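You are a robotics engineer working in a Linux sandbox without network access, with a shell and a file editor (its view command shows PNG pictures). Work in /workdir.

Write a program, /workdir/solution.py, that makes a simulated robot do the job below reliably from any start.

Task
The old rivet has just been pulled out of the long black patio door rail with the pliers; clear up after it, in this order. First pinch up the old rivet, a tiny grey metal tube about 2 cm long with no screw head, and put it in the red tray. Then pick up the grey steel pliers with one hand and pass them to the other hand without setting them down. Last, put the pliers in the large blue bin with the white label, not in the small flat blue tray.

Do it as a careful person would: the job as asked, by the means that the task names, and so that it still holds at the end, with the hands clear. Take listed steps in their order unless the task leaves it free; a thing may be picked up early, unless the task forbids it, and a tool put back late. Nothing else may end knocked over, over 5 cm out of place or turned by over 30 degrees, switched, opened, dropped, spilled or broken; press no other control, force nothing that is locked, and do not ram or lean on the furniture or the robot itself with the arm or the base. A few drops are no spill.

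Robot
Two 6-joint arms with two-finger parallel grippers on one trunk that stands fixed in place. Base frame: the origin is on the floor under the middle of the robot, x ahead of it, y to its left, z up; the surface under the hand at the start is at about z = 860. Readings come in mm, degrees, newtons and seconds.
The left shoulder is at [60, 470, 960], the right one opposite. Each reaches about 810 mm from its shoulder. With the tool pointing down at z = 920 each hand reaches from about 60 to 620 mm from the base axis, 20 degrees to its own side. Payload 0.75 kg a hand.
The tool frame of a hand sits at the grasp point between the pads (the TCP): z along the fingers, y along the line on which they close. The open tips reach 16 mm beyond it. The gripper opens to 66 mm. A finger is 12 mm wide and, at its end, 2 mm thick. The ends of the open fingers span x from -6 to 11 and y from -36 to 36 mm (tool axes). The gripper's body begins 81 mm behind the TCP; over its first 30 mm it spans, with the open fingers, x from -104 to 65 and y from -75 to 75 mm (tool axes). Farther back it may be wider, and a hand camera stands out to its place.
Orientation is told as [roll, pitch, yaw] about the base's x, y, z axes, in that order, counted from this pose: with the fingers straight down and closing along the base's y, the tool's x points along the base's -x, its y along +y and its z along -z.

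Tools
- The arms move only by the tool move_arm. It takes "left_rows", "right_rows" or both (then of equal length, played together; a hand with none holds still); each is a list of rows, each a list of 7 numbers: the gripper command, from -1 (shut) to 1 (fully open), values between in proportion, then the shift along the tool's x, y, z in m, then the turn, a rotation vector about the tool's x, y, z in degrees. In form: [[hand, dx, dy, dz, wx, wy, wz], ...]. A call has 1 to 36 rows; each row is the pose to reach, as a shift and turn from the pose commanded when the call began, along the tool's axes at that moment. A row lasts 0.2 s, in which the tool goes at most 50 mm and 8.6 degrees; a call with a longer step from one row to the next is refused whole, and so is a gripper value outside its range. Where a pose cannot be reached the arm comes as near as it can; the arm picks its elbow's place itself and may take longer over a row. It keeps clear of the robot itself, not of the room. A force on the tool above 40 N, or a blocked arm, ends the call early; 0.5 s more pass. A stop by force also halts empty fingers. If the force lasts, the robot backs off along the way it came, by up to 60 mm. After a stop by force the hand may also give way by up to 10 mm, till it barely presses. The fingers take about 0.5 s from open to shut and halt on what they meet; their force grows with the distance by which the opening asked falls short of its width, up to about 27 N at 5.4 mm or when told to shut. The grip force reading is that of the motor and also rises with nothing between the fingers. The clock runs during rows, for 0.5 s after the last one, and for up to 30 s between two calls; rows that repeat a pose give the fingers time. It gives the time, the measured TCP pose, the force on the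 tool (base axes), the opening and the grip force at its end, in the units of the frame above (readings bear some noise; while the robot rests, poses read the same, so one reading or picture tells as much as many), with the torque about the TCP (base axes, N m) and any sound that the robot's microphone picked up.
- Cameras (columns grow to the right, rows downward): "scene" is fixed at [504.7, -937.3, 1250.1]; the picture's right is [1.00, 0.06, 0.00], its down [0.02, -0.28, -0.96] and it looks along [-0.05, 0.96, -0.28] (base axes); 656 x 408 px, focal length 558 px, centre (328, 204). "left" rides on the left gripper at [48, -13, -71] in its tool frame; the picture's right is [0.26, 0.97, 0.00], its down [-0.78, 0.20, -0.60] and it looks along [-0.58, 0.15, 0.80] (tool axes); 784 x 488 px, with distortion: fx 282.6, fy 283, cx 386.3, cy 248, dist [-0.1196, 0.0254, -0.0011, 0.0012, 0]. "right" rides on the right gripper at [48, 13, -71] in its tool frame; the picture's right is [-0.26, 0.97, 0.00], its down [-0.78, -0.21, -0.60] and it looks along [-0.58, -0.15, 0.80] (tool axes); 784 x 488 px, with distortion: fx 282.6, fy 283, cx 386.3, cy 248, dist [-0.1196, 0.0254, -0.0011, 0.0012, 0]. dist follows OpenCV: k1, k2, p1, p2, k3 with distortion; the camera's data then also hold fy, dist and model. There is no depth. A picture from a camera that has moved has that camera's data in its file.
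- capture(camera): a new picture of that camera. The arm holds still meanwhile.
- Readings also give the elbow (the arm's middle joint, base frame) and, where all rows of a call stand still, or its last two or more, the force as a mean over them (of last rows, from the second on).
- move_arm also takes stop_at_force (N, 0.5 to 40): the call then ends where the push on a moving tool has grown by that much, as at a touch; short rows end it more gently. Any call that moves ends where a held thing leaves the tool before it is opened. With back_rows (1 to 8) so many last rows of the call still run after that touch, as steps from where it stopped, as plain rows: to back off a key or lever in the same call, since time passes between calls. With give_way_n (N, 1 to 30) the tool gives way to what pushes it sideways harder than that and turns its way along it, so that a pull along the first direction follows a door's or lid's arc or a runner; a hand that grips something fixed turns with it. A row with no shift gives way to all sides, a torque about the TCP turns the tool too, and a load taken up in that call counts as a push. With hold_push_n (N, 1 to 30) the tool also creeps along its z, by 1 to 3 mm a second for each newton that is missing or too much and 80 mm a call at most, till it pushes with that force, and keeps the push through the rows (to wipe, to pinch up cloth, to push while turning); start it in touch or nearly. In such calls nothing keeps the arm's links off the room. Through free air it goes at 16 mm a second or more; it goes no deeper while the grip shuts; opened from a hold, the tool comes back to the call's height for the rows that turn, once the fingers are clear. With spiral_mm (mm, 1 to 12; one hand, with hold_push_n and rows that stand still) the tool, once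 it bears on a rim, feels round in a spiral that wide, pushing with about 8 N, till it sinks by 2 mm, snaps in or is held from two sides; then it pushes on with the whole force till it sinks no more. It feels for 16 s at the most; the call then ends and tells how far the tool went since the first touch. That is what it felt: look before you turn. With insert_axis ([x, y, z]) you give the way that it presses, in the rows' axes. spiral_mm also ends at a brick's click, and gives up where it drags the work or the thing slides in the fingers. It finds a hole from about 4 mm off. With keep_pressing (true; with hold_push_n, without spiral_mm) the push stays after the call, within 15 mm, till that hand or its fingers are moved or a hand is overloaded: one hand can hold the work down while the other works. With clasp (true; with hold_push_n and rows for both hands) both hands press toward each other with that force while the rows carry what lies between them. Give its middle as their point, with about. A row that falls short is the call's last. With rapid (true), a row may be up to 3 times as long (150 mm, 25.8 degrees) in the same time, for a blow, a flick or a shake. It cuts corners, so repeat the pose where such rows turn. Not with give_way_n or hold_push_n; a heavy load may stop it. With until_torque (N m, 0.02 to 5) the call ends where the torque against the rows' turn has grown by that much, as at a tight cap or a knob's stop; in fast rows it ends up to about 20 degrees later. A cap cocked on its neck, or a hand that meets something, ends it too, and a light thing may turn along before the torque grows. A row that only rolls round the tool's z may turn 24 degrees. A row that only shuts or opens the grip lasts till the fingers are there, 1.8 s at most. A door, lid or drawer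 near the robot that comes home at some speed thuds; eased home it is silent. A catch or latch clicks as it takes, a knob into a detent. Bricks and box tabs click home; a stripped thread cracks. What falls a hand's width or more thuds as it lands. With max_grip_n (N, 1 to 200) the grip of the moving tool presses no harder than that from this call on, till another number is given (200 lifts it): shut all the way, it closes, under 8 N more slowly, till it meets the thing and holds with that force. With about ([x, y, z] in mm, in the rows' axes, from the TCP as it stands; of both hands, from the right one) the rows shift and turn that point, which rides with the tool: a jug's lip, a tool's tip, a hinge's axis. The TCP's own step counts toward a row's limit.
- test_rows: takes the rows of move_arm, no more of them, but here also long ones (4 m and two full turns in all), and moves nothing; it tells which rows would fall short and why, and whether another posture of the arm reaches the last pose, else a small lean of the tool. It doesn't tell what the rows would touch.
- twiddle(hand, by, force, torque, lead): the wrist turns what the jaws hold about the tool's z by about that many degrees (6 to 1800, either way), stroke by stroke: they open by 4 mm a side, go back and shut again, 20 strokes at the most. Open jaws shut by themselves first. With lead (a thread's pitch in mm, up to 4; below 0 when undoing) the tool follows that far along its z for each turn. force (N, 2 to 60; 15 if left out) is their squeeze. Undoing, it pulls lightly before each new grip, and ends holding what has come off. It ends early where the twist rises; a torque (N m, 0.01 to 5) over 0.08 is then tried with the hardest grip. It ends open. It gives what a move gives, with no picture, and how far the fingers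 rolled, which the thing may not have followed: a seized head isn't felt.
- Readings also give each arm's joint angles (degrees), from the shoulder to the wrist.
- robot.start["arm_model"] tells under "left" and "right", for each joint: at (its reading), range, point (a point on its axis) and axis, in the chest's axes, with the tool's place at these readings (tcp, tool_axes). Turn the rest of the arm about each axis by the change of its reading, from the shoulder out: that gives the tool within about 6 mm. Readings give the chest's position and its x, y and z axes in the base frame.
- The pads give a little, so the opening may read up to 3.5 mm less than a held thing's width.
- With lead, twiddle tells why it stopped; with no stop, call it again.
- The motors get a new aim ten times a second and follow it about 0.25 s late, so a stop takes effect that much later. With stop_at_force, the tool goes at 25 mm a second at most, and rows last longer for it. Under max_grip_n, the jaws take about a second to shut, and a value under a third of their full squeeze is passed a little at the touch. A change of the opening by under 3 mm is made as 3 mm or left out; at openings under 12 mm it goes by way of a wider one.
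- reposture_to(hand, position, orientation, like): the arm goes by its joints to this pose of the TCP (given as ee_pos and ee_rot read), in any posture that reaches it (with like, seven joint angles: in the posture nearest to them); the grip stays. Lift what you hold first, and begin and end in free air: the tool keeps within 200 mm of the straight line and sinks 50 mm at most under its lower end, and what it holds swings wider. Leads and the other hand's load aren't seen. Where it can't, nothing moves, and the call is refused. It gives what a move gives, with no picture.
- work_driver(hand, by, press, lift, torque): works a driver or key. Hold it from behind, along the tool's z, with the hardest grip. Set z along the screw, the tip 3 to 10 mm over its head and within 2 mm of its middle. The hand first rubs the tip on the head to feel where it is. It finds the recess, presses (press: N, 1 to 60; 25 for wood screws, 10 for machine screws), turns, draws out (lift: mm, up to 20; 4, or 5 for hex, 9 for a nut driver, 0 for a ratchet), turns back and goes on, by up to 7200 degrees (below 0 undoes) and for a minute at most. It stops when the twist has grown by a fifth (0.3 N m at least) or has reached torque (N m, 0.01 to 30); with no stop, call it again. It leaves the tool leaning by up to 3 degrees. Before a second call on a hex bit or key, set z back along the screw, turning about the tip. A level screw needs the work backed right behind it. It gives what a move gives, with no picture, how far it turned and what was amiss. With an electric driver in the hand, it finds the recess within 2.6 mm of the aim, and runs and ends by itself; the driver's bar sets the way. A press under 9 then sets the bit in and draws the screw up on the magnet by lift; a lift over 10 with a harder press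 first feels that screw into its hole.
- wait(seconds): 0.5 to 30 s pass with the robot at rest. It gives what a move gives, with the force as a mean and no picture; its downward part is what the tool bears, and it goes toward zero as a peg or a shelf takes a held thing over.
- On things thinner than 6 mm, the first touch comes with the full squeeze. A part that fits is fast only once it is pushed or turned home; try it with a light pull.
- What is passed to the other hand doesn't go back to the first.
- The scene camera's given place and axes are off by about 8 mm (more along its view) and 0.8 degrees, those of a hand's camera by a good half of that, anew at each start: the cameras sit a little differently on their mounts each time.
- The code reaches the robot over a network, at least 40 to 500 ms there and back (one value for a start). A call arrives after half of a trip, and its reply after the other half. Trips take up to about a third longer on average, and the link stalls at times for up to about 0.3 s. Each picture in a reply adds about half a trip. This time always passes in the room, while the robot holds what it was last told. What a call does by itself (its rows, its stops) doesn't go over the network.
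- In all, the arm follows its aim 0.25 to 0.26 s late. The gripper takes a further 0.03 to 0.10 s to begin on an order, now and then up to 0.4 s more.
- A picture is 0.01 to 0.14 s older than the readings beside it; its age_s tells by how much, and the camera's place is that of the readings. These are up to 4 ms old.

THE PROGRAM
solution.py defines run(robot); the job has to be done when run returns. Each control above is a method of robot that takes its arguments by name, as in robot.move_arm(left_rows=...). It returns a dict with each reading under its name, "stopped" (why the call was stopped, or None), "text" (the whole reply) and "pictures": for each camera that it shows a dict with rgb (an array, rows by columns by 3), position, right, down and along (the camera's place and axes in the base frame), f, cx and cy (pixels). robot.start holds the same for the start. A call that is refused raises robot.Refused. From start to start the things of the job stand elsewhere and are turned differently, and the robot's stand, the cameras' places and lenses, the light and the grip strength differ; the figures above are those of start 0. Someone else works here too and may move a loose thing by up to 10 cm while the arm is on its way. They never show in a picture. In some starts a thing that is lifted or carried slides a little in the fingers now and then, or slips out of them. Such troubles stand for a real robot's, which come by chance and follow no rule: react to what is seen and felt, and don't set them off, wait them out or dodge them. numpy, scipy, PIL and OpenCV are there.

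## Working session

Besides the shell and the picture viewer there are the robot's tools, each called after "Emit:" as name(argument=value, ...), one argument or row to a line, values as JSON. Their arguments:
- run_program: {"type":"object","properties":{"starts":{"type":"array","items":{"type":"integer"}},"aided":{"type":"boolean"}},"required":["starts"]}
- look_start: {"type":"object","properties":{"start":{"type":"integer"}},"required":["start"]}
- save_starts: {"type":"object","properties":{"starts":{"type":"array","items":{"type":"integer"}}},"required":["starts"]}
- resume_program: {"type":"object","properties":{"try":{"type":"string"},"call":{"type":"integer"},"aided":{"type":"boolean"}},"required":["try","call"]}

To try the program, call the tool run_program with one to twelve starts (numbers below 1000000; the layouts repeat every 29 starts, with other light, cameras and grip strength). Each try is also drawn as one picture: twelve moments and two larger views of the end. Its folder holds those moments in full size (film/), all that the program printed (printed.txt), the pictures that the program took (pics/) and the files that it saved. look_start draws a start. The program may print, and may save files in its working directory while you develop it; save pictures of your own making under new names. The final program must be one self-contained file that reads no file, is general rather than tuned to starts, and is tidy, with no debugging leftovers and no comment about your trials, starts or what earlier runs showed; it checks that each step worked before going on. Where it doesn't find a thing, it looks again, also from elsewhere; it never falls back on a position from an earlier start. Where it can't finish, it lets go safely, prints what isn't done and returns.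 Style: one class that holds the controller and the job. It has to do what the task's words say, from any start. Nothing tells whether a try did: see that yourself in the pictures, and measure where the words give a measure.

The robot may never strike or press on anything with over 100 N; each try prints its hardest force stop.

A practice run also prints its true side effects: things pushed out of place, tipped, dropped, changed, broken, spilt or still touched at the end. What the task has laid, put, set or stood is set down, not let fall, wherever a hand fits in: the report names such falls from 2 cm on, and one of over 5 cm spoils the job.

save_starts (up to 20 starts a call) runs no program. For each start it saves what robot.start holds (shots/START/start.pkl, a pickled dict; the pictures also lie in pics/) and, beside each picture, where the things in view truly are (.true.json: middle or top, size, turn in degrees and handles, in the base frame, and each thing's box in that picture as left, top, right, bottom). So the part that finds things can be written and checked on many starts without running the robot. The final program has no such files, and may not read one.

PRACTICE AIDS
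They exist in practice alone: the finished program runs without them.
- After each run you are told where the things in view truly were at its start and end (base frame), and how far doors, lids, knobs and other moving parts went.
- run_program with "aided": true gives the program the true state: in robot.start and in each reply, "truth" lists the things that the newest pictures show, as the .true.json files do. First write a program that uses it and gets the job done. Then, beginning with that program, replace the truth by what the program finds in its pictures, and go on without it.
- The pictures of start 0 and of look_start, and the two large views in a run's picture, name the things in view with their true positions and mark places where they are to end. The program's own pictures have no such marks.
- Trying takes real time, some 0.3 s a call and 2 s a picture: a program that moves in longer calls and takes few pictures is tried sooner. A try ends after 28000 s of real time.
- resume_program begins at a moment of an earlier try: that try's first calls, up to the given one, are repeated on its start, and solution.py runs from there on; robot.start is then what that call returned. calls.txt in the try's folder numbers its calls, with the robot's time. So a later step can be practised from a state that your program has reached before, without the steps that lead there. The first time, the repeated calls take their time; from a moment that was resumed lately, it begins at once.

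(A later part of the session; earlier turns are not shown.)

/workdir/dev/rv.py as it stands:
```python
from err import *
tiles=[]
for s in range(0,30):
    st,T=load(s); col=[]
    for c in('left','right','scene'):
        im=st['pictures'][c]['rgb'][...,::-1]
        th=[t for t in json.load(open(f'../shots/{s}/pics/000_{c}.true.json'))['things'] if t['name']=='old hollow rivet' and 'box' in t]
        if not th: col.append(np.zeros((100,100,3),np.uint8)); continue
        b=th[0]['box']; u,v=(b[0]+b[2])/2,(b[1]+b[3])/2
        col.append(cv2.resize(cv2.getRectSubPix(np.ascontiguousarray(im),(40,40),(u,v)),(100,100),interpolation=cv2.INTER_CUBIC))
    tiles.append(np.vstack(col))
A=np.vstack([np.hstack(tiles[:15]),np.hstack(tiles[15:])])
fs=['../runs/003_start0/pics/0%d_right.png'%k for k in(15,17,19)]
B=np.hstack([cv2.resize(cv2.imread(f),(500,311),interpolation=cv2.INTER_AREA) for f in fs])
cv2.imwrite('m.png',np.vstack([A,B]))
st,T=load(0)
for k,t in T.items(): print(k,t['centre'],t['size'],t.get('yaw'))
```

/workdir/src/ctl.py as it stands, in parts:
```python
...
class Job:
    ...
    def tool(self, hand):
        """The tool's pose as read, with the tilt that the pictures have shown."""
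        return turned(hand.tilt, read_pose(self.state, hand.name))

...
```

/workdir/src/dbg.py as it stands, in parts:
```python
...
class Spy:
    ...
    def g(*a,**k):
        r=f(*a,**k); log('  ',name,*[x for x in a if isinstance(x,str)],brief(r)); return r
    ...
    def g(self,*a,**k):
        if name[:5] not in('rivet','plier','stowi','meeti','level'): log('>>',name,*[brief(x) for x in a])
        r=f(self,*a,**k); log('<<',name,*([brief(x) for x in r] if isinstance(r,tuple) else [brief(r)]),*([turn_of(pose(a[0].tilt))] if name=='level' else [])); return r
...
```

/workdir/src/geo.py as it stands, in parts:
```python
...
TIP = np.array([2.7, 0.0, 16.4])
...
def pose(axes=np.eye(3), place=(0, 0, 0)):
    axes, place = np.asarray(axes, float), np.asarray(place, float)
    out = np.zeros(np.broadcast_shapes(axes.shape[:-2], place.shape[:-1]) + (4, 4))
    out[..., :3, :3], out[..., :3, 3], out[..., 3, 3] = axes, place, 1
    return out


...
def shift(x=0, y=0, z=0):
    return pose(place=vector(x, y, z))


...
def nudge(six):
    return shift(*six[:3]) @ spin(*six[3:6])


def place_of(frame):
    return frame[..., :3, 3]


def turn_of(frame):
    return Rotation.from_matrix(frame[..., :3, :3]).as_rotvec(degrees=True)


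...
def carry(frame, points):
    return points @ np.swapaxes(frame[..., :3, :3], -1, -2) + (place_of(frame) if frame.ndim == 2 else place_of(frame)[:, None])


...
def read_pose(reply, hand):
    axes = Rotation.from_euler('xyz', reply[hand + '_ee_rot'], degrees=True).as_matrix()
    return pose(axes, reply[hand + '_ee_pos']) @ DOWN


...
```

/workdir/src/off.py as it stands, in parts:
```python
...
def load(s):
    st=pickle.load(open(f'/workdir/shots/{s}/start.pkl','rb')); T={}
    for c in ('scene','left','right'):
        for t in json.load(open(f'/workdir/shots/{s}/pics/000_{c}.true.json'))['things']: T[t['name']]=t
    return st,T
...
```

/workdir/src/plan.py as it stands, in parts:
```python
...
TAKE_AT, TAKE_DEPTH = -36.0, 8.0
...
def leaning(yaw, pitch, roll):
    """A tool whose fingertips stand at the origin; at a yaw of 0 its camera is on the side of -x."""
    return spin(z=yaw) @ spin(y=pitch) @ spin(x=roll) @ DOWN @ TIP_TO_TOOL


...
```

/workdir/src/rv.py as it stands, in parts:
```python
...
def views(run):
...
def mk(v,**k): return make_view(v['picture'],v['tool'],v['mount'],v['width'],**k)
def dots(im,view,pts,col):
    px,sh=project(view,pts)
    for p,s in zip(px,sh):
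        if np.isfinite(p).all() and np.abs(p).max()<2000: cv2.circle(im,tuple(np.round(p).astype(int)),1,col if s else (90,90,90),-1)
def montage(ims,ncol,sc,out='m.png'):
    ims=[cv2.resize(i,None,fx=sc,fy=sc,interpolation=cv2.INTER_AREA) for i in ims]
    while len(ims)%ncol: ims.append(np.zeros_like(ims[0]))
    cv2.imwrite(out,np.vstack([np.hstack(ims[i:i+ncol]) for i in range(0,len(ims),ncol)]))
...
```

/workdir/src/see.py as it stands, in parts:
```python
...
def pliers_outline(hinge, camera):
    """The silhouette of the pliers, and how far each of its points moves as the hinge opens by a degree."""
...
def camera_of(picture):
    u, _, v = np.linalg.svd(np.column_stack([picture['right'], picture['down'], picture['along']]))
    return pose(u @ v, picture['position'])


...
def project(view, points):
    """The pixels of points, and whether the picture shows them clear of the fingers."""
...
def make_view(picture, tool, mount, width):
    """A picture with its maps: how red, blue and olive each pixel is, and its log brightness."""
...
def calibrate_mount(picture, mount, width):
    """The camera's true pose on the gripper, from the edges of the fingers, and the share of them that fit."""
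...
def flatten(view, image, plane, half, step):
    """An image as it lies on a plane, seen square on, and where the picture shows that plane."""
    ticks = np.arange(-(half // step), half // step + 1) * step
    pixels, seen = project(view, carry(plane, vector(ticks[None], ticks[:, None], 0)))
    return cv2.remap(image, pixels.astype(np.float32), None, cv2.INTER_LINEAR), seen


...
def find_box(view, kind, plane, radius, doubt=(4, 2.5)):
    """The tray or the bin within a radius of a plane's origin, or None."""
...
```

View /workdir/src/m.png

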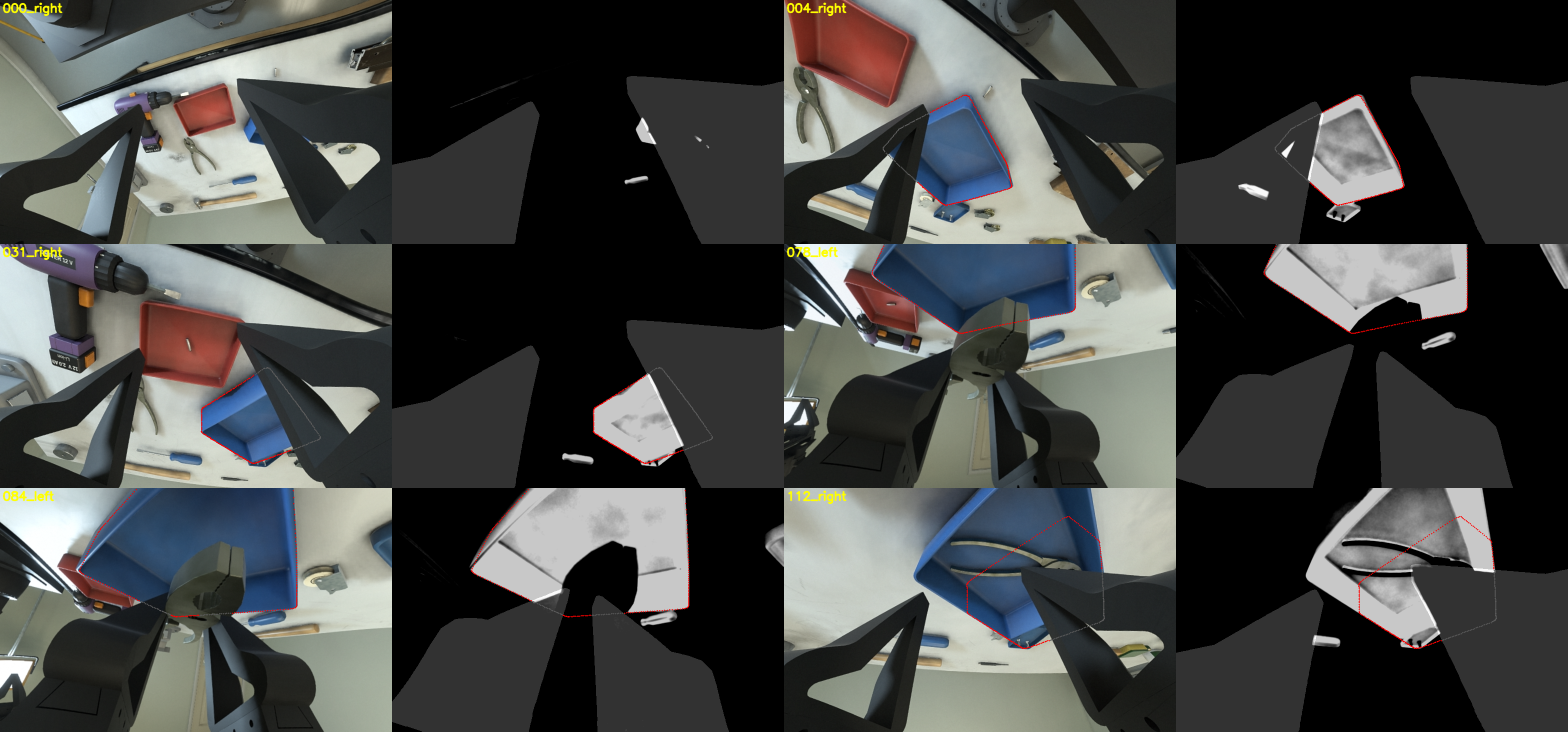

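```bash
cd /workdir/src; cat > t3.py <<'EOF'
from off import *
for s in range(0,31):
    st,T=load(s); out=f'{s:2d}'
    for h in('left','right'):
        p=st['pictures'][h]; tool=read_pose(st,h); nom=inv(tool)@camera_of(p); m,q=calibrate_mount(p,nom,66)
        v=make_view(p,tool,m,66); rgb=cv2.GaussianBlur(p['rgb'].astype(np.float32),(0,0),0.9)+4; r,g,b=cv2.split(rgb); grey=rgb.mean(2)
        plain=(v.hidden<0.5)&(np.ptp(rgb,axis=2)<0.25*grey); plain&=grey>=np.percentile(grey[plain],50)
        bl=(b-r)/(b+r); rd=(r-g)/(r+g); out+=f' | q{q:.2f} pl {np.median(bl[plain]):5.2f} {np.percentile(bl[plain],99.5):5.2f} {np.median(rd[plain]):5.2f} {np.percentile(rd[plain],99.5):5.2f}'
        for k,n,im in(('bin','blue roller bin',bl),('tray','red scrap tray',rd)):
            bx=find_box(v,k,shift(550,-50,860),400)
            if bx is None: out+=f' {k}      --  '; continue
            x,seen=flatten(v,im,bx.pose@shift(z=3),45,3); out+=f' {k} {np.percentile(x[seen],5):.2f} {np.median(x[seen]):.2f}' if seen.sum()>50 else f' {k}      ..  '
    print(out)
EOF
python3 t3.py
```

```text
 0 | q0.59 pl -0.02  0.06 -0.02  0.01 bin 0.28 0.33 tray 0.35 0.40 | q0.90 pl -0.02  0.10 -0.02  0.02 bin      --   tray 0.30 0.34
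 1 | q0.51 pl  0.02  0.06 -0.03 -0.00 bin      --   tray      --   | q0.85 pl  0.05  0.10 -0.04 -0.00 bin 0.36 0.38 tray 0.29 0.32
 2 | q0.66 pl -0.02  0.04 -0.00  0.02 bin 0.27 0.30 tray 0.36 0.39 | q0.83 pl  0.01  0.09 -0.02  0.02 bin      --   tray 0.31 0.34
 3 | q0.41 pl -0.00  0.04 -0.00  0.01 bin 0.27 0.31 tray 0.35 0.38 | q0.85 pl -0.00  0.08 -0.01  0.02 bin      --   tray 0.28 0.32
 4 | q0.95 pl -0.01  0.05 -0.01  0.01 bin 0.26 0.29 tray      --   | q0.88 pl  0.02  0.09 -0.02  0.01 bin 0.35 0.36 tray 0.30 0.32
 5 | q0.46 pl -0.02  0.04  0.01  0.03 bin 0.22 0.26 tray      --   | q0.78 pl  0.01  0.07 -0.01  0.02 bin      --   tray 0.31 0.36
 6 | q0.46 pl  0.00  0.07 -0.01  0.01 bin 0.27 0.33 tray 0.36 0.40 | q0.88 pl -0.03  0.05  0.01  0.04 bin      ..   tray 0.32 0.35
 7 | q0.78 pl -0.01  0.06 -0.01  0.02 bin      --   tray      --   | q0.83 pl  0.02  0.09 -0.02  0.01 bin 0.35 0.37 tray 0.33 0.35
 8 | q0.54 pl  0.05  0.09 -0.03 -0.01 bin 0.35 0.39 tray      --   | q0.98 pl  0.06  0.10 -0.04 -0.00 bin      --   tray 0.28 0.30
 9 | q0.78 pl  0.03  0.08 -0.03  0.01 bin      --   tray      --   | q0.90 pl  0.03  0.08 -0.02  0.01 bin      --   tray 0.31 0.34
10 | q0.56 pl  0.00  0.06 -0.01  0.00 bin 0.31 0.37 tray 0.34 0.38 | q0.80 pl  0.01  0.07 -0.01  0.02 bin      ..   tray 0.32 0.34
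11 | q0.54 pl  0.03  0.08 -0.03 -0.00 bin 0.32 0.36 tray 0.33 0.37 | q0.88 pl  0.04  0.09 -0.03  0.02 bin      --   tray 0.29 0.33
12 | q0.76 pl -0.01  0.05 -0.00  0.02 bin 0.25 0.31 tray 0.36 0.39 | q0.76 pl -0.00  0.07 -0.00  0.03 bin      --   tray 0.28 0.32
13 | q0.63 pl -0.01  0.07 -0.03 -0.00 bin 0.27 0.33 tray      --   | q0.95 pl  0.03  0.12 -0.04 -0.00 bin      --   tray 0.30 0.33
14 | q0.63 pl  0.01  0.07 -0.02  0.01 bin 0.28 0.31 tray 0.37 0.39 | q0.76 pl -0.02  0.07 -0.01  0.03 bin      ..   tray 0.32 0.36
15 | q0.51 pl -0.04  0.04  0.01  0.04 bin 0.24 0.28 tray 0.39 0.41 | q0.88 pl  0.00  0.10 -0.01  0.02 bin      --   tray 0.32 0.34
16 | q0.66 pl  0.00  0.07 -0.01  0.01 bin 0.28 0.30 tray      --   | q0.73 pl -0.01  0.06 -0.00  0.02 bin      --   tray 0.30 0.32
17 | q1.00 pl -0.02  0.03 -0.00  0.01 bin 0.25 0.30 tray 0.34 0.37 | q0.95 pl  0.02  0.07 -0.02  0.01 bin      --   tray 0.26 0.30
18 | q0.46 pl -0.04  0.05  0.00  0.04 bin 0.25 0.30 tray 0.36 0.40 | q0.88 pl -0.03  0.08  0.00  0.03 bin 0.26 0.27 tray 0.31 0.35
19 | q0.78 pl  0.02  0.09 -0.01  0.01 bin 0.28 0.33 tray      --   | q0.80 pl  0.01  0.10 -0.02  0.02 bin      --   tray 0.33 0.36
20 | q0.41 pl  0.00  0.06 -0.02  0.00 bin      --   tray 0.33 0.38 | q0.83 pl -0.02  0.06 -0.00  0.03 bin      --   tray 0.29 0.32
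21 | q0.39 pl  0.03  0.07 -0.03 -0.01 bin 0.33 0.37 tray 0.34 0.37 | q0.90 pl -0.00  0.06 -0.01  0.02 bin      --   tray 0.31 0.33
22 | q0.46 pl -0.00  0.04 -0.02 -0.00 bin      --   tray 0.35 0.38 | q0.88 pl  0.00  0.06 -0.02  0.01 bin      --   tray 0.29 0.33
23 | q0.54 pl  0.03  0.09 -0.03  0.00 bin 0.33 0.36 tray 0.33 0.35 | q0.78 pl  0.01  0.09 -0.02  0.01 bin      --   tray 0.29 0.31
24 | q0.59 pl -0.04  0.04 -0.00  0.02 bin 0.25 0.30 tray 0.37 0.39 | q0.93 pl  0.01  0.11 -0.03  0.01 bin      --   tray 0.28 0.30
25 | q0.63 pl -0.03  0.05 -0.00  0.02 bin      --   tray      --   | q0.88 pl -0.02  0.06 -0.01  0.02 bin      --   tray 0.29 0.31
26 | q0.56 pl  0.02  0.06 -0.03 -0.01 bin 0.33 0.38 tray 0.34 0.36 | q0.88 pl  0.06  0.10 -0.05 -0.03 bin      --   tray 0.26 0.29
27 | q0.44 pl -0.02  0.04  0.01  0.02 bin 0.26 0.32 tray 0.37 0.39 | q0.93 pl -0.01  0.07 -0.01  0.02 bin      --   tray 0.31 0.34
28 | q0.61 pl  0.00  0.05 -0.00  0.01 bin 0.28 0.34 tray      --   | q0.93 pl  0.01  0.09 -0.02  0.01 bin      --   tray 0.30 0.32
29 | q0.44 pl  0.01  0.06 -0.01  0.01 bin 0.30 0.35 tray 0.37 0.40 | q0.76 pl  0.07  0.12 -0.05  0.01 bin      ..   tray 0.28 0.32
30 | q0.49 pl  0.00  0.03 -0.01  0.02 bin      --   tray      --   | q0.83 pl  0.05  0.09 -0.03 -0.00 bin      --   tray 0.30 0.33
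```

```bash
cd /workdir/src; cat > t4.py <<'EOF'
from rv import *
V=views('008_start0'); ims=[]
held=inv(shift(TAKE_AT,0,-TAKE_DEPTH)@leaning(180,-36.0,0))
for v in V:
    if v['name'] not in ('078_left','088_left'): continue
    w=mk(v); print(v['width']); P=w.tool@held
    im=np.ascontiguousarray((255*(v['picture']['rgb'][...,::-1]/255)**0.6).astype(np.uint8)); g=cv2.cvtColor((w.olive*150+50).clip(0,255).astype(np.uint8),cv2.COLOR_GRAY2BGR)
    for i in (im,g): dots(i,w,carry(P,pliers_outline(0,inv(P)@w.camera)[0]),(0,0,255))
    ims+=[im[70:400,270:570],g[70:400,270:570]]
for v in V:
    if v['name'] not in ('065_left','068_left'): continue
    w=mk(v); P=shift(428.7,-42.4,1137.8)@pose(Rotation.from_euler('xyz',[-88.4,-84.6,-3.7],degrees=True).as_matrix()); print(place_of(inv(w.tool)@P),turn_of(inv(held)@inv(w.tool)@P),place_of(inv(held)@inv(w.tool)@P))
    im=np.ascontiguousarray((255*(v['picture']['rgb'][...,::-1]/255)**0.6).astype(np.uint8)); g=cv2.cvtColor((w.olive*150+50).clip(0,255).astype(np.uint8),cv2.COLOR_GRAY2BGR)
    for i in (im,g): dots(i,w,carry(P,pliers_outline(1.3,inv(P)@w.camera)[0]),(0,0,255))
    ims+=[im[0:330,260:560],g[0:330,260:560]]
montage(ims,4,1.3)
EOF
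python3 t4.py; grep -n "^\[5[0-9]\]\|^\[6[0-9]\]\|^\[7[0-2]\]" ../runs/008_start0/log.txt | grep move | cut -c1-150
```

```text
22.6
22.6
[25.   0.9 19.2] [-0.7  1.  -0.9] [-19.7  -0.9 -23.4]
[ 26.   -1.  -10.6] [-0.2  0.1 -0.6] [-1.3  1.   0.2]
128:[50]     move l t 112.00 [430.3, -11.7, 1128.7] [14.4, 53.9, 100.2] F [8.0, -6.1, 5.4] w 65.90 0.10  
131:[52]     move l t 114.60 [426.5, -35.2, 1110.9] [13.6, 53.1, 98.9] F [-17.7, 16.5, -9.9] w 65.90 0.00  
133:[54]     move l t 116.40 [427.1, -34.4, 1111.9] [13.4, 52.8, 99.1] F [-19.3, 15.8, -6.1] w 31.10 27.00  
134:[55]     move r t 118.00 [391.1, -45.2, 1059.3] [63.3, -74.9, 27.0] F [-0.6, 0.5, -3.9] w 22.60 0.10  
135:[56]     move r t 120.70 [390.6, -146.5, 1073.0] [62.4, -75.2, 27.8] F [5.2, 1.9, -1.7] w 22.60 0.00  
137:[57]     move r t 127.50 [265.9, -356.2, 1120.8] [0.0, -0.6, 0.3] F [-1.2, 0.3, -3.6] w 65.90 0.00  
142:[58]     move l t 135.40 [500.9, -14.0, 1078.6] [-44.6, -16.3, -8.8] F [-24.1, 17.4, -5.6] w 22.60 26.70  
143:[59]     move l t 140.90 [546.5, 2.8, 1029.1] [3.5, -41.9, -79.2] F [-2.0, 1.2, -0.8] w 22.60 26.70  
149:[61]     move l t 143.80 [546.4, 3.1, 989.1] [1.3, -38.7, -79.5] F [-15.7, 12.1, -0.6] w 22.60 27.00  
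155:[63]     move l t 146.50 [549.7, 4.6, 969.5] [1.2, -37.9, -80.1] F [-25.3, 19.0, -1.2] w 22.60 26.70  
157:[64]     move l t 148.30 [547.2, 4.7, 965.7] [0.1, -37.4, -79.6] F [-22.8, 16.3, -0.1] w 22.60 26.50  
163:[66]     move l t 150.80 [548.4, 4.3, 961.8] [0.5, -37.2, -80.1] F [-23.9, 17.9, -0.4] w 22.60 26.70  
165:[67]     move l t 153.40 [547.1, 3.4, 927.8] [-1.2, -35.8, -80.3] F [4.7, -3.1, 2.6] w 22.60 26.50  
167:[69]     move l t 155.80 [547.6, 4.0, 906.5] [-1.5, -35.2, -80.0] F [-15.8, 12.2, 0.6] w 22.60 26.80  
169:[71]     move l t 157.60 [548.7, 2.7, 904.8] [-1.9, -35.6, -79.0] F [24.1, -15.9, 5.3] w 36.60 0.00  
170:[72]     move l t 160.60 [547.4, 2.9, 993.5] [1.0, -40.0, -77.8] F [-2.1, 0.8, -6.2] w 36.60 0.00  
```

View /workdir/src/m.png

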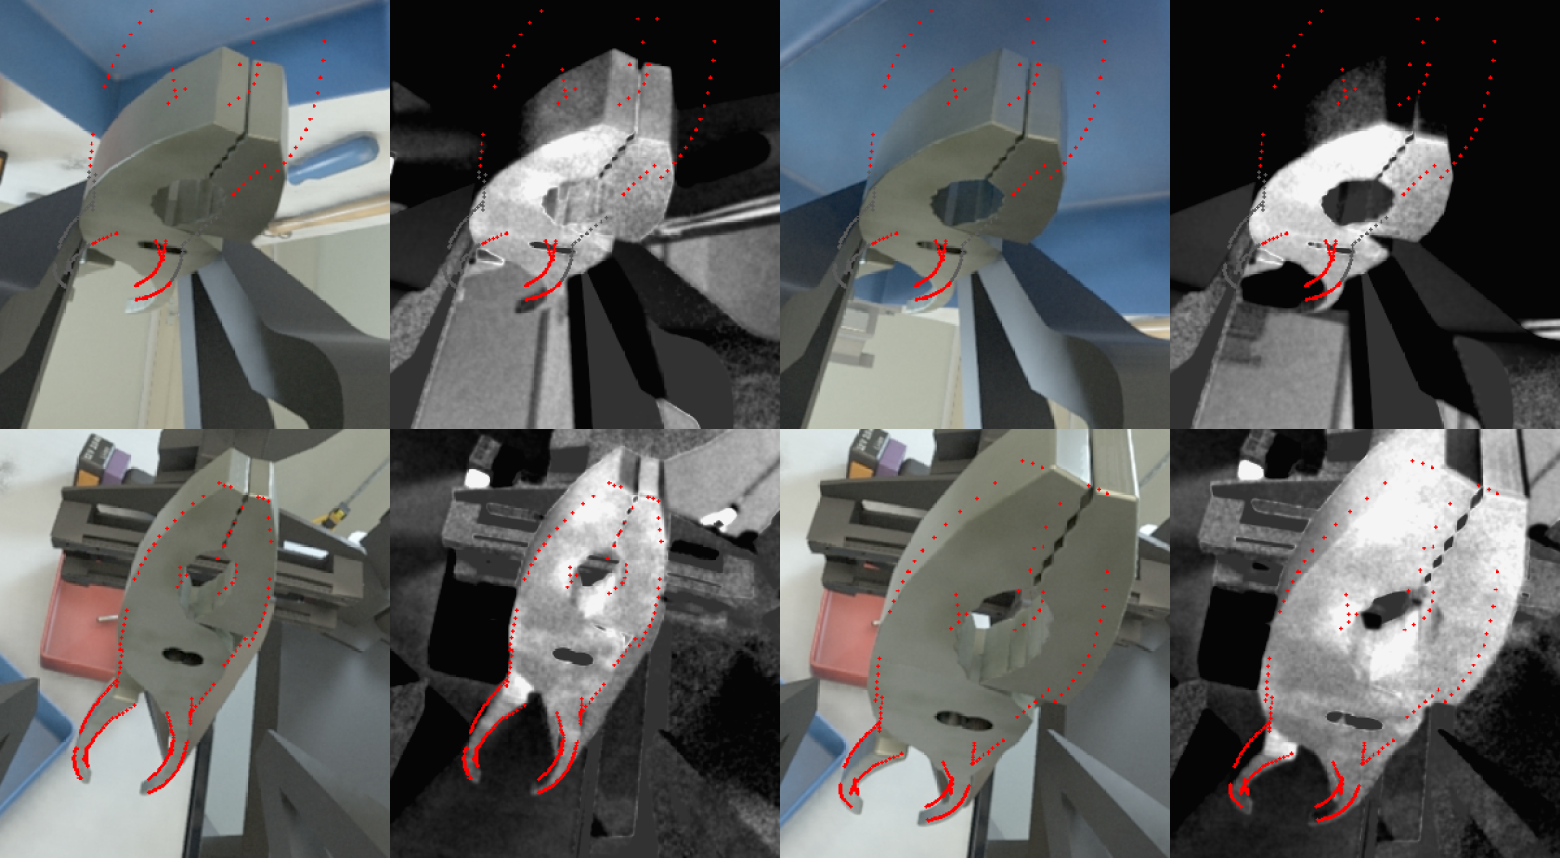

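```bash
cd /workdir/src; python3 - <<'EOF'
from off import *
st,T=load(0); print(T['slip-joint pliers']); print(T['blue roller bin']); print(list(T))
EOF
cat > t5.py <<'EOF'
from rv import *
V=views('008_start0'); ims=[]
for v in V:
    if v['name']=='078_left':
        im=(255*(v['picture']['rgb'][...,::-1]/255)**0.6).astype(np.uint8); c=cv2.resize(im[90:330,310:510],None,fx=4,fy=4,interpolation=cv2.INTER_CUBIC); ims.append(c)
    if v['name']=='065_left':
        im=(255*(v['picture']['rgb'][...,::-1]/255)**0.6).astype(np.uint8); c=cv2.resize(im[0:300,280:530],None,fx=3.2,fy=3.2,interpolation=cv2.INTER_CUBIC); ims.append(c)
montage(ims,2,1)
EOF
python3 t5.py
```

```text
{'name': 'slip-joint pliers', 'centre': [610.0, -294.0, 866.0], 'size': [198.0, 40.0, 12.0], 'yaw': -165.0, 'tilt': 0, 'foot_top_z': [860.0, 872.0], 'box': [367, 276, 433, 341]}
{'name': 'blue roller bin', 'centre': [510.0, -7.0, 890.0], 'size': [170.0, 200.0, 60.0], 'yaw': 151.0, 'tilt': 0, 'foot_top_z': [860.0, 920.0], 'box': [487, 233, 620, 291]}
['old hollow rivet', 'red scrap tray', 'slip-joint pliers', 'blue roller bin', 'old slotted screw', 'worn door roller', "worn wheel at the rail's vice end", 'driver chuck', 'torque collar', 'direction switch', 'driver trigger', 'cordless driver', 'deck board offcut', 'orange front battery latch', 'orange-latched battery']
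```

View /workdir/src/m.png

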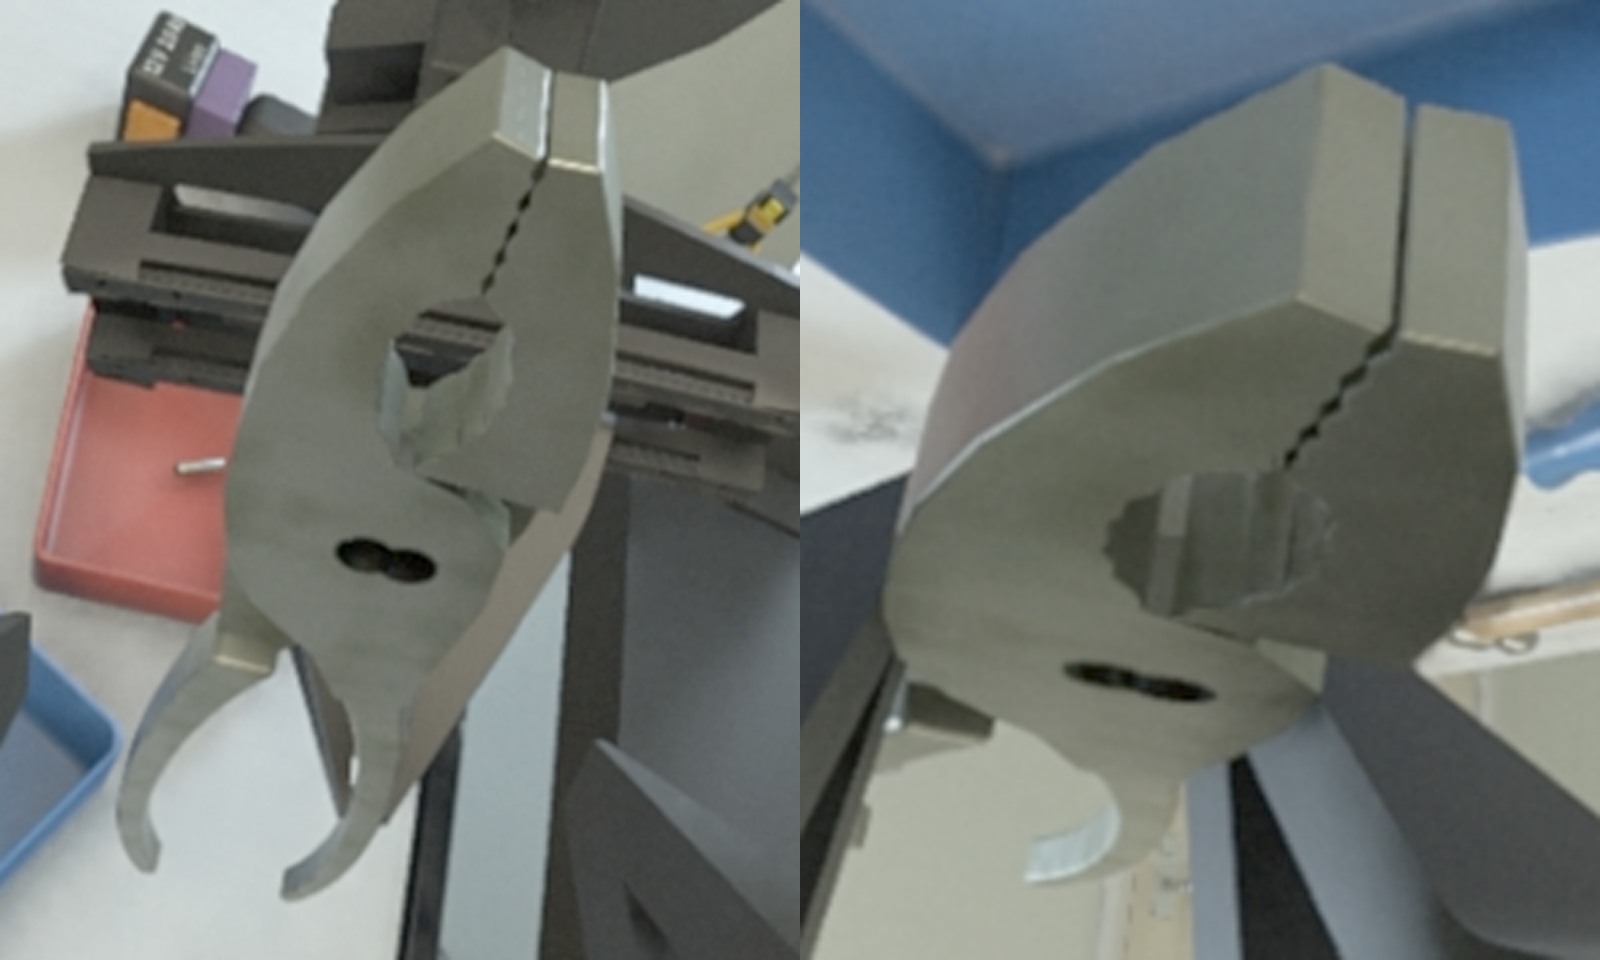

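```bash
cd /workdir/src; cat > t6.py <<'EOF'
from rv import *
V={v['name']:v for v in views('008_start0')}
held=inv(shift(TAKE_AT,0,-TAKE_DEPTH)@leaning(180,-36.0,0))
P65=shift(428.7,-42.4,1137.8)@pose(Rotation.from_euler('xyz',[-88.4,-84.6,-3.7],degrees=True).as_matrix())
D={'065_left':[(435.6,42.2),(467.5,53.75),(438.4,14.7),(469.7,25.9),(400.3,175.6),(432.2,92.2),(370.6,280.6),(326.3,271.3)],
   '078_left':[(434.25,164.5),(484.25,178.25),(441.75,106.25),(486.75,120),(394.5,260.5),(431.75,206.25),(367,305.5)]}
W={n:mk(V[n]) for n in D}
base={'065_left':P65,'078_left':W['078_left'].tool@held}
print(project(W['065_left'],carry(P65,np.array([[40,4.9,3.5],[40,-4.9,3.5]])))[0])
def model(e):
    T,w,s,zh,xj,hy=e
    return np.array([(40.3,-w,3.5),(40.3,w,3.5),(40.3,-w,3.5-T),(40.3,w,3.5-T),(0,s,3.5),(xj,0,3.5),(-157,hy,zh),(-157,-hy,zh)])
for sg in (1,-1):
  def res(p):
    M=model(p[12:])*[1,sg,1]; r=[]
    for i,n in enumerate(D):
        r.append(((project(W[n],carry(base[n]@nudge(p[6*i:6*i+6]),M))[0][:len(D[n])]-.0)-np.array(D[n])+0.4).ravel())
    return np.r_[np.concatenate(r),(p[12:]-[9,4.9,0,0,29.5,22])/[3,.5,3,1,1,1]]
  f=least_squares(res,np.r_[np.zeros(12),9,4.9,0,0,29.5,22]); print(sg,f.cost,f.x[:6],f.x[6:12],f.x[12:]); 
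  H=held@nudge(f.x[6:12]); print(' tip in pliers',carry(inv(H),TIP),' tcp',place_of(inv(H)))
EOF
python3 t6.py
```

```text
[[421.6  64.3]
 [465.5  79.5]]
1 737.6944056706449 [10.3  2.1  7.9  0.2 -0.7  0.8] [-3.1 -0.4 10.7 -1.4 -1.6  2.4] [ 7.7 -2.7 -1.3  1.5 31.  -8.6]
 tip in pliers [-33.4   2.2 -17.7]  tcp [-25.6   1.5  -3.1]
-1 17.42802839385456 [ 8.1  1.5  5.7 -0.7  0.8  0.5] [-6.1  0.3  9.5 -0.6 -0.2 -0.5] [ 8.9  3.1  2.  -0.8 30.6 19. ]
 tip in pliers [-30.   -0.4 -17.4]  tcp [-22.5  -0.5  -2.6]
```

```bash
cd /workdir/src; cat > t7.py <<'EOF'
from rv import *
V={v['name']:v for v in views('008_start0')}
def crop(n,x0,y0,w,h,s):
    im=(255*(V[n]['picture']['rgb'][...,::-1]/255)**0.6).astype(np.uint8); return cv2.resize(im[y0:y0+h,x0:x0+w],None,fx=s,fy=s,interpolation=cv2.INTER_CUBIC)
a=crop('060_left',290,0,160,250,4); b=crop('068_left',260,0,300,333,3); b=np.pad(b,((0,1),(0,0),(0,0)))
cv2.imwrite('m.png',np.hstack([a,b]))
EOF
python3 t7.py
```

```text
(no output)
```

View /workdir/src/m.png

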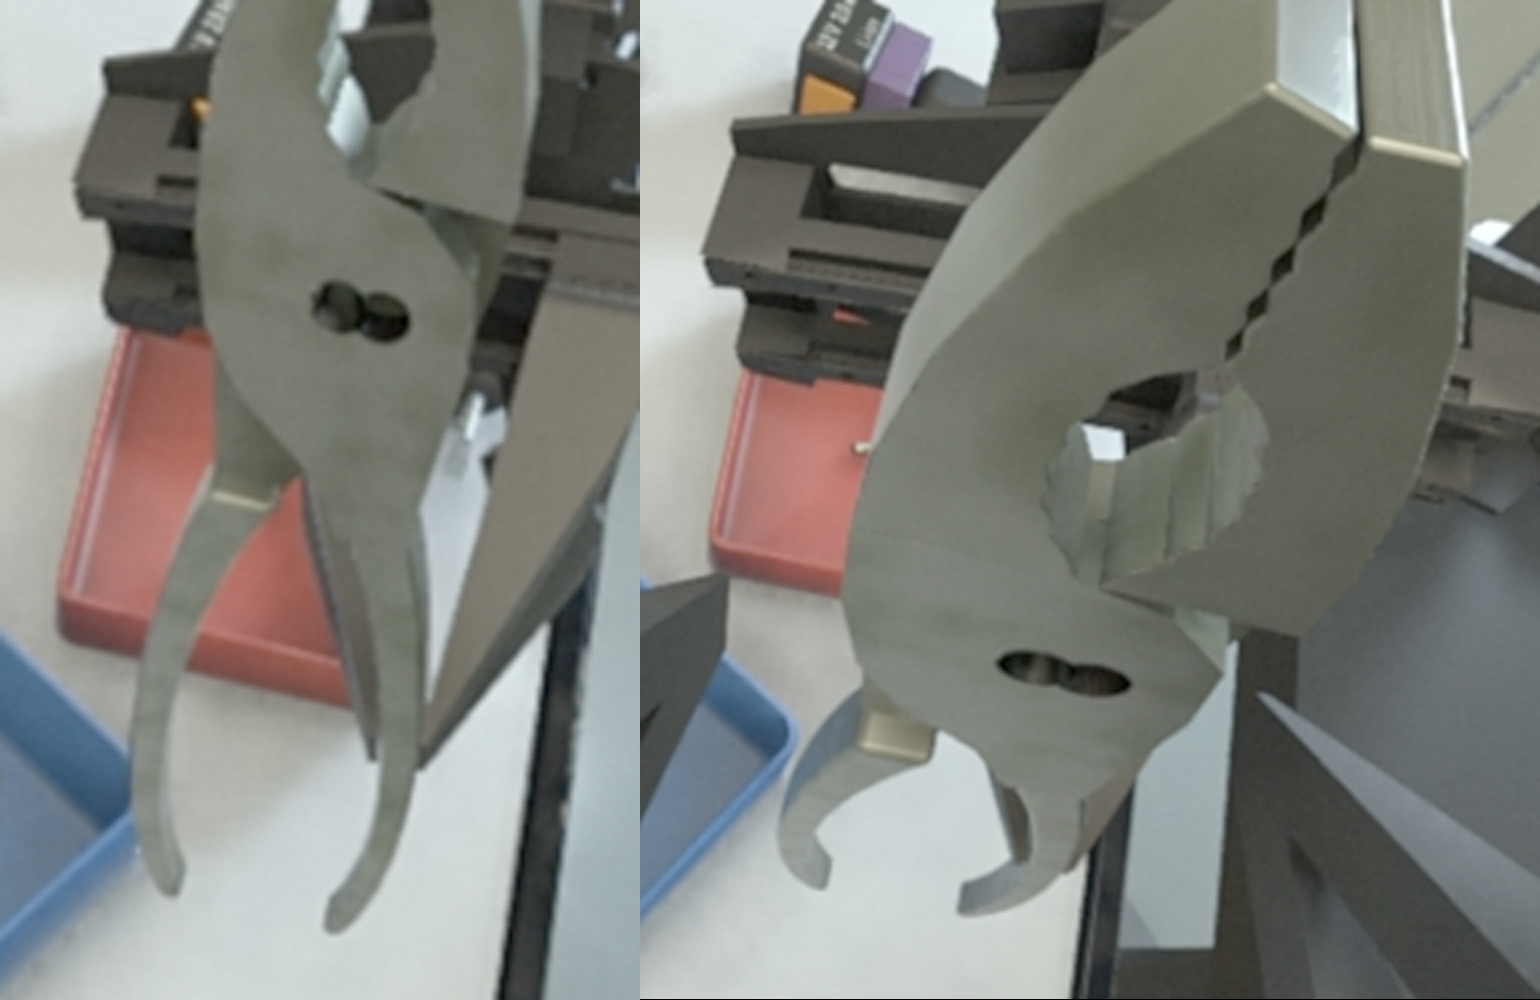

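```bash
cd /workdir/src; cat > t8.py <<'EOF'
from rv import *
V={v['name']:v for v in views('008_start0')}
names='A B stepL stepR jawO jawI endL endR noseL noseR farL farR'.split()
D={'060_left':[(374.5,76.75),(385.75,79),(343,124),(357.5,126.75),(419,55.25),(383,45.75),(332.5,224),(373.75,233.5),None,None,None,None],
'065_left':[(392.5,173.4),(408.1,177.2),(347.8,206.25),(363.75,209.7),(454.1,160.3),(409.1,146.9),(326.6,272.2),(370.6,280.9),(435.6,42.2),(467.5,53.75),(438.4,14.7),(469.7,25.9)],
'068_left':[(390.7,222.3),(412,227),(333.3,248.7),(355,253.3),(479,212.3),(414.3,195),(320,296.7),(368.7,305),(470.7,29.3),(534,54.3),None,None],
'078_left':[(385,258.5),(404.25,262.75),None,None,(464.25,256.25),(402,244.25),None,(368.25,310.75),(434.25,164.5),(484.25,178.25),(441.75,106.25),(486.75,120)]}
W={n:mk(V[n]) for n in D}
held=inv(shift(TAKE_AT,0,-TAKE_DEPTH)@leaning(180,-36.0,0))
P65=shift(428.7,-42.4,1137.8)@pose(Rotation.from_euler('xyz',[-88.4,-84.6,-3.7],degrees=True).as_matrix())
M0=np.array([(0,0,3.5),(0,-5,3.5),(-32,12,3.5),(-32,5,3.5),(11,-14,3.5),(12,0,3.5),(-157,21,3.5),(-157,-21,3.5),(40,4,3.5),(40,-4,3.5),(40,4,-5),(40,-4,-5)])
def res(p):
    M=M0+p[24:].reshape(-1,3); r=[]
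    for i,n in enumerate(D):
        F=(P65@nudge(p[:6])@nudge(p[6+6*(i//2):12+6*(i//2)]*(i!=1))) if i<3 else W[n].tool@held@nudge(p[18:24])
        px=project(W[n],carry(F,M))[0]
        r+=[(px[k]-np.array(d)+0.4)/0.6 for k,d in enumerate(D[n]) if d]
    return np.r_[np.concatenate(r),p[6:18]/([.8,.8,.8,.3,.3,.3]*2),p[24:]/10,(M[0]-M0[0])*10,(M[[0,1,2,3,4,5,8,9],2]-3.5)*2,(M[6,2]-M[7,2]),(M[6,1]+M[7,1]),(M[8,0]-M[6,0]-197)/1.0,M[10,:2]-M[8,:2],M[11,:2]-M[9,:2]]
f=least_squares(res,np.zeros(24+36)); print(f.cost); print(f.x[:24].reshape(4,6)); M=M0+f.x[24:].reshape(-1,3)
for n,m in zip(names,M): print(n,m)
H=held@nudge(f.x[18:24]); print(' tip in pliers',carry(inv(H),TIP),' tcp',place_of(inv(H)))
# back-project near-face outline of 068
F=P65@nudge(f.x[:6])@nudge(f.x[12:18]); w=W['068_left']
def back(w,F,px,z=3.5):
    K=np.array([[w.lens.focal[0],0,w.lens.centre[0]],[0,w.lens.focal[1],w.lens.centre[1]],[0,0,1]])
    d=cv2.undistortPoints(np.array(px,float)[:,None]-0.4,K,w.lens.dist)[:,0]; C=inv(F)@w.camera; d=np.c_[d,np.ones(len(d))]@C[:3,:3].T
    return (place_of(C)+d*((z-C[2,3])/d[:,2])[:,None])[:,:2]
print(back(w,F,[((x-640)/3+260,y/3) for x,y in [(1272,88),(1352,135),(1372,145),(1462,163),(1458,340),(1420,480),(1372,560),(1297,637),(1070,215),(960,330),(875,440),(843,590),(862,675),(1222,672),(1155,748),(1128,790),(1230,365),(1268,440),(1040,500)]]))
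F=P65@nudge(f.x[:6])@nudge(f.x[6:12])
print(back(W['060_left'],F,[(x/4+290,y/4) for x,y in [(165,590),(210,590),(137,700),(173,700),(133,790),(166,790),(155,885),(184,885),(428,600),(378,600),(422,740),(383,740),(400,850),(368,850),(345,930),(326,915)]]))
EOF
python3 t8.py
```

```text
34.71600148060506
[[ 6.2  1.8  4.2  0.8 -1.2  0.6]
 [ 1.1 -0.8 -0.6  0.1  0.1 -0. ]
 [-0.8 -0.4  0.1 -0.1  0.2  0.1]
 [-6.6  0.5  9.7  0.7 -1.6  0.6]]
A [-0.   0.   3.5]
B [ 0.6 -4.7  3.8]
stepL [-30.5  11.7   3.4]
stepR [-30.1   4.8   3.6]
jawO [ 13.3 -14.2   3.4]
jawI [13.5 -1.2  3.3]
endL [-154.5   18.3    6.7]
endR [-157.6  -18.3    6.5]
noseL [42.5  2.8  3.5]
noseR [42.4 -3.1  3.6]
farL [42.6  2.6 -4.5]
farR [42.3 -3.4 -4.8]
 tip in pliers [-29.9  -0.4 -16.9]  tcp [-22.   -0.3  -2.2]
[[ 42.5   2.8]
 [ 42.    0.1]
 [ 42.   -0.6]
 [ 42.4  -3.2]
 [ 36.7  -7.3]
 [ 29.4 -10.9]
 [ 22.8 -12.8]
 [ 13.2 -13.9]
 [ 36.8   6.9]
 [ 30.6   9.6]
 [ 22.5  12.4]
 [  6.   13.7]
 [ -8.8  12.1]
 [  6.  -12.2]
 [-12.3 -14.1]
 [-27.4 -16.7]
 [ 32.5  -0.5]
 [ 29.1  -3.8]
 [ 20.8   4.1]]
[[ -51.    17.9]
 [ -48.8   11.7]
 [ -81.2   23.2]
 [ -78.8   17.3]
 [-113.5   25.6]
 [-110.7   19.2]
 [-158.4   23. ]
 [-154.8   16.3]
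 [ -40.5  -16.9]
 [ -42.8  -10.6]
 [ -74.2  -22.5]
 [ -76.8  -16.6]
 [-114.4  -25.8]
 [-117.5  -20. ]
 [-161.3  -21. ]
 [-154.7  -15.8]]
```

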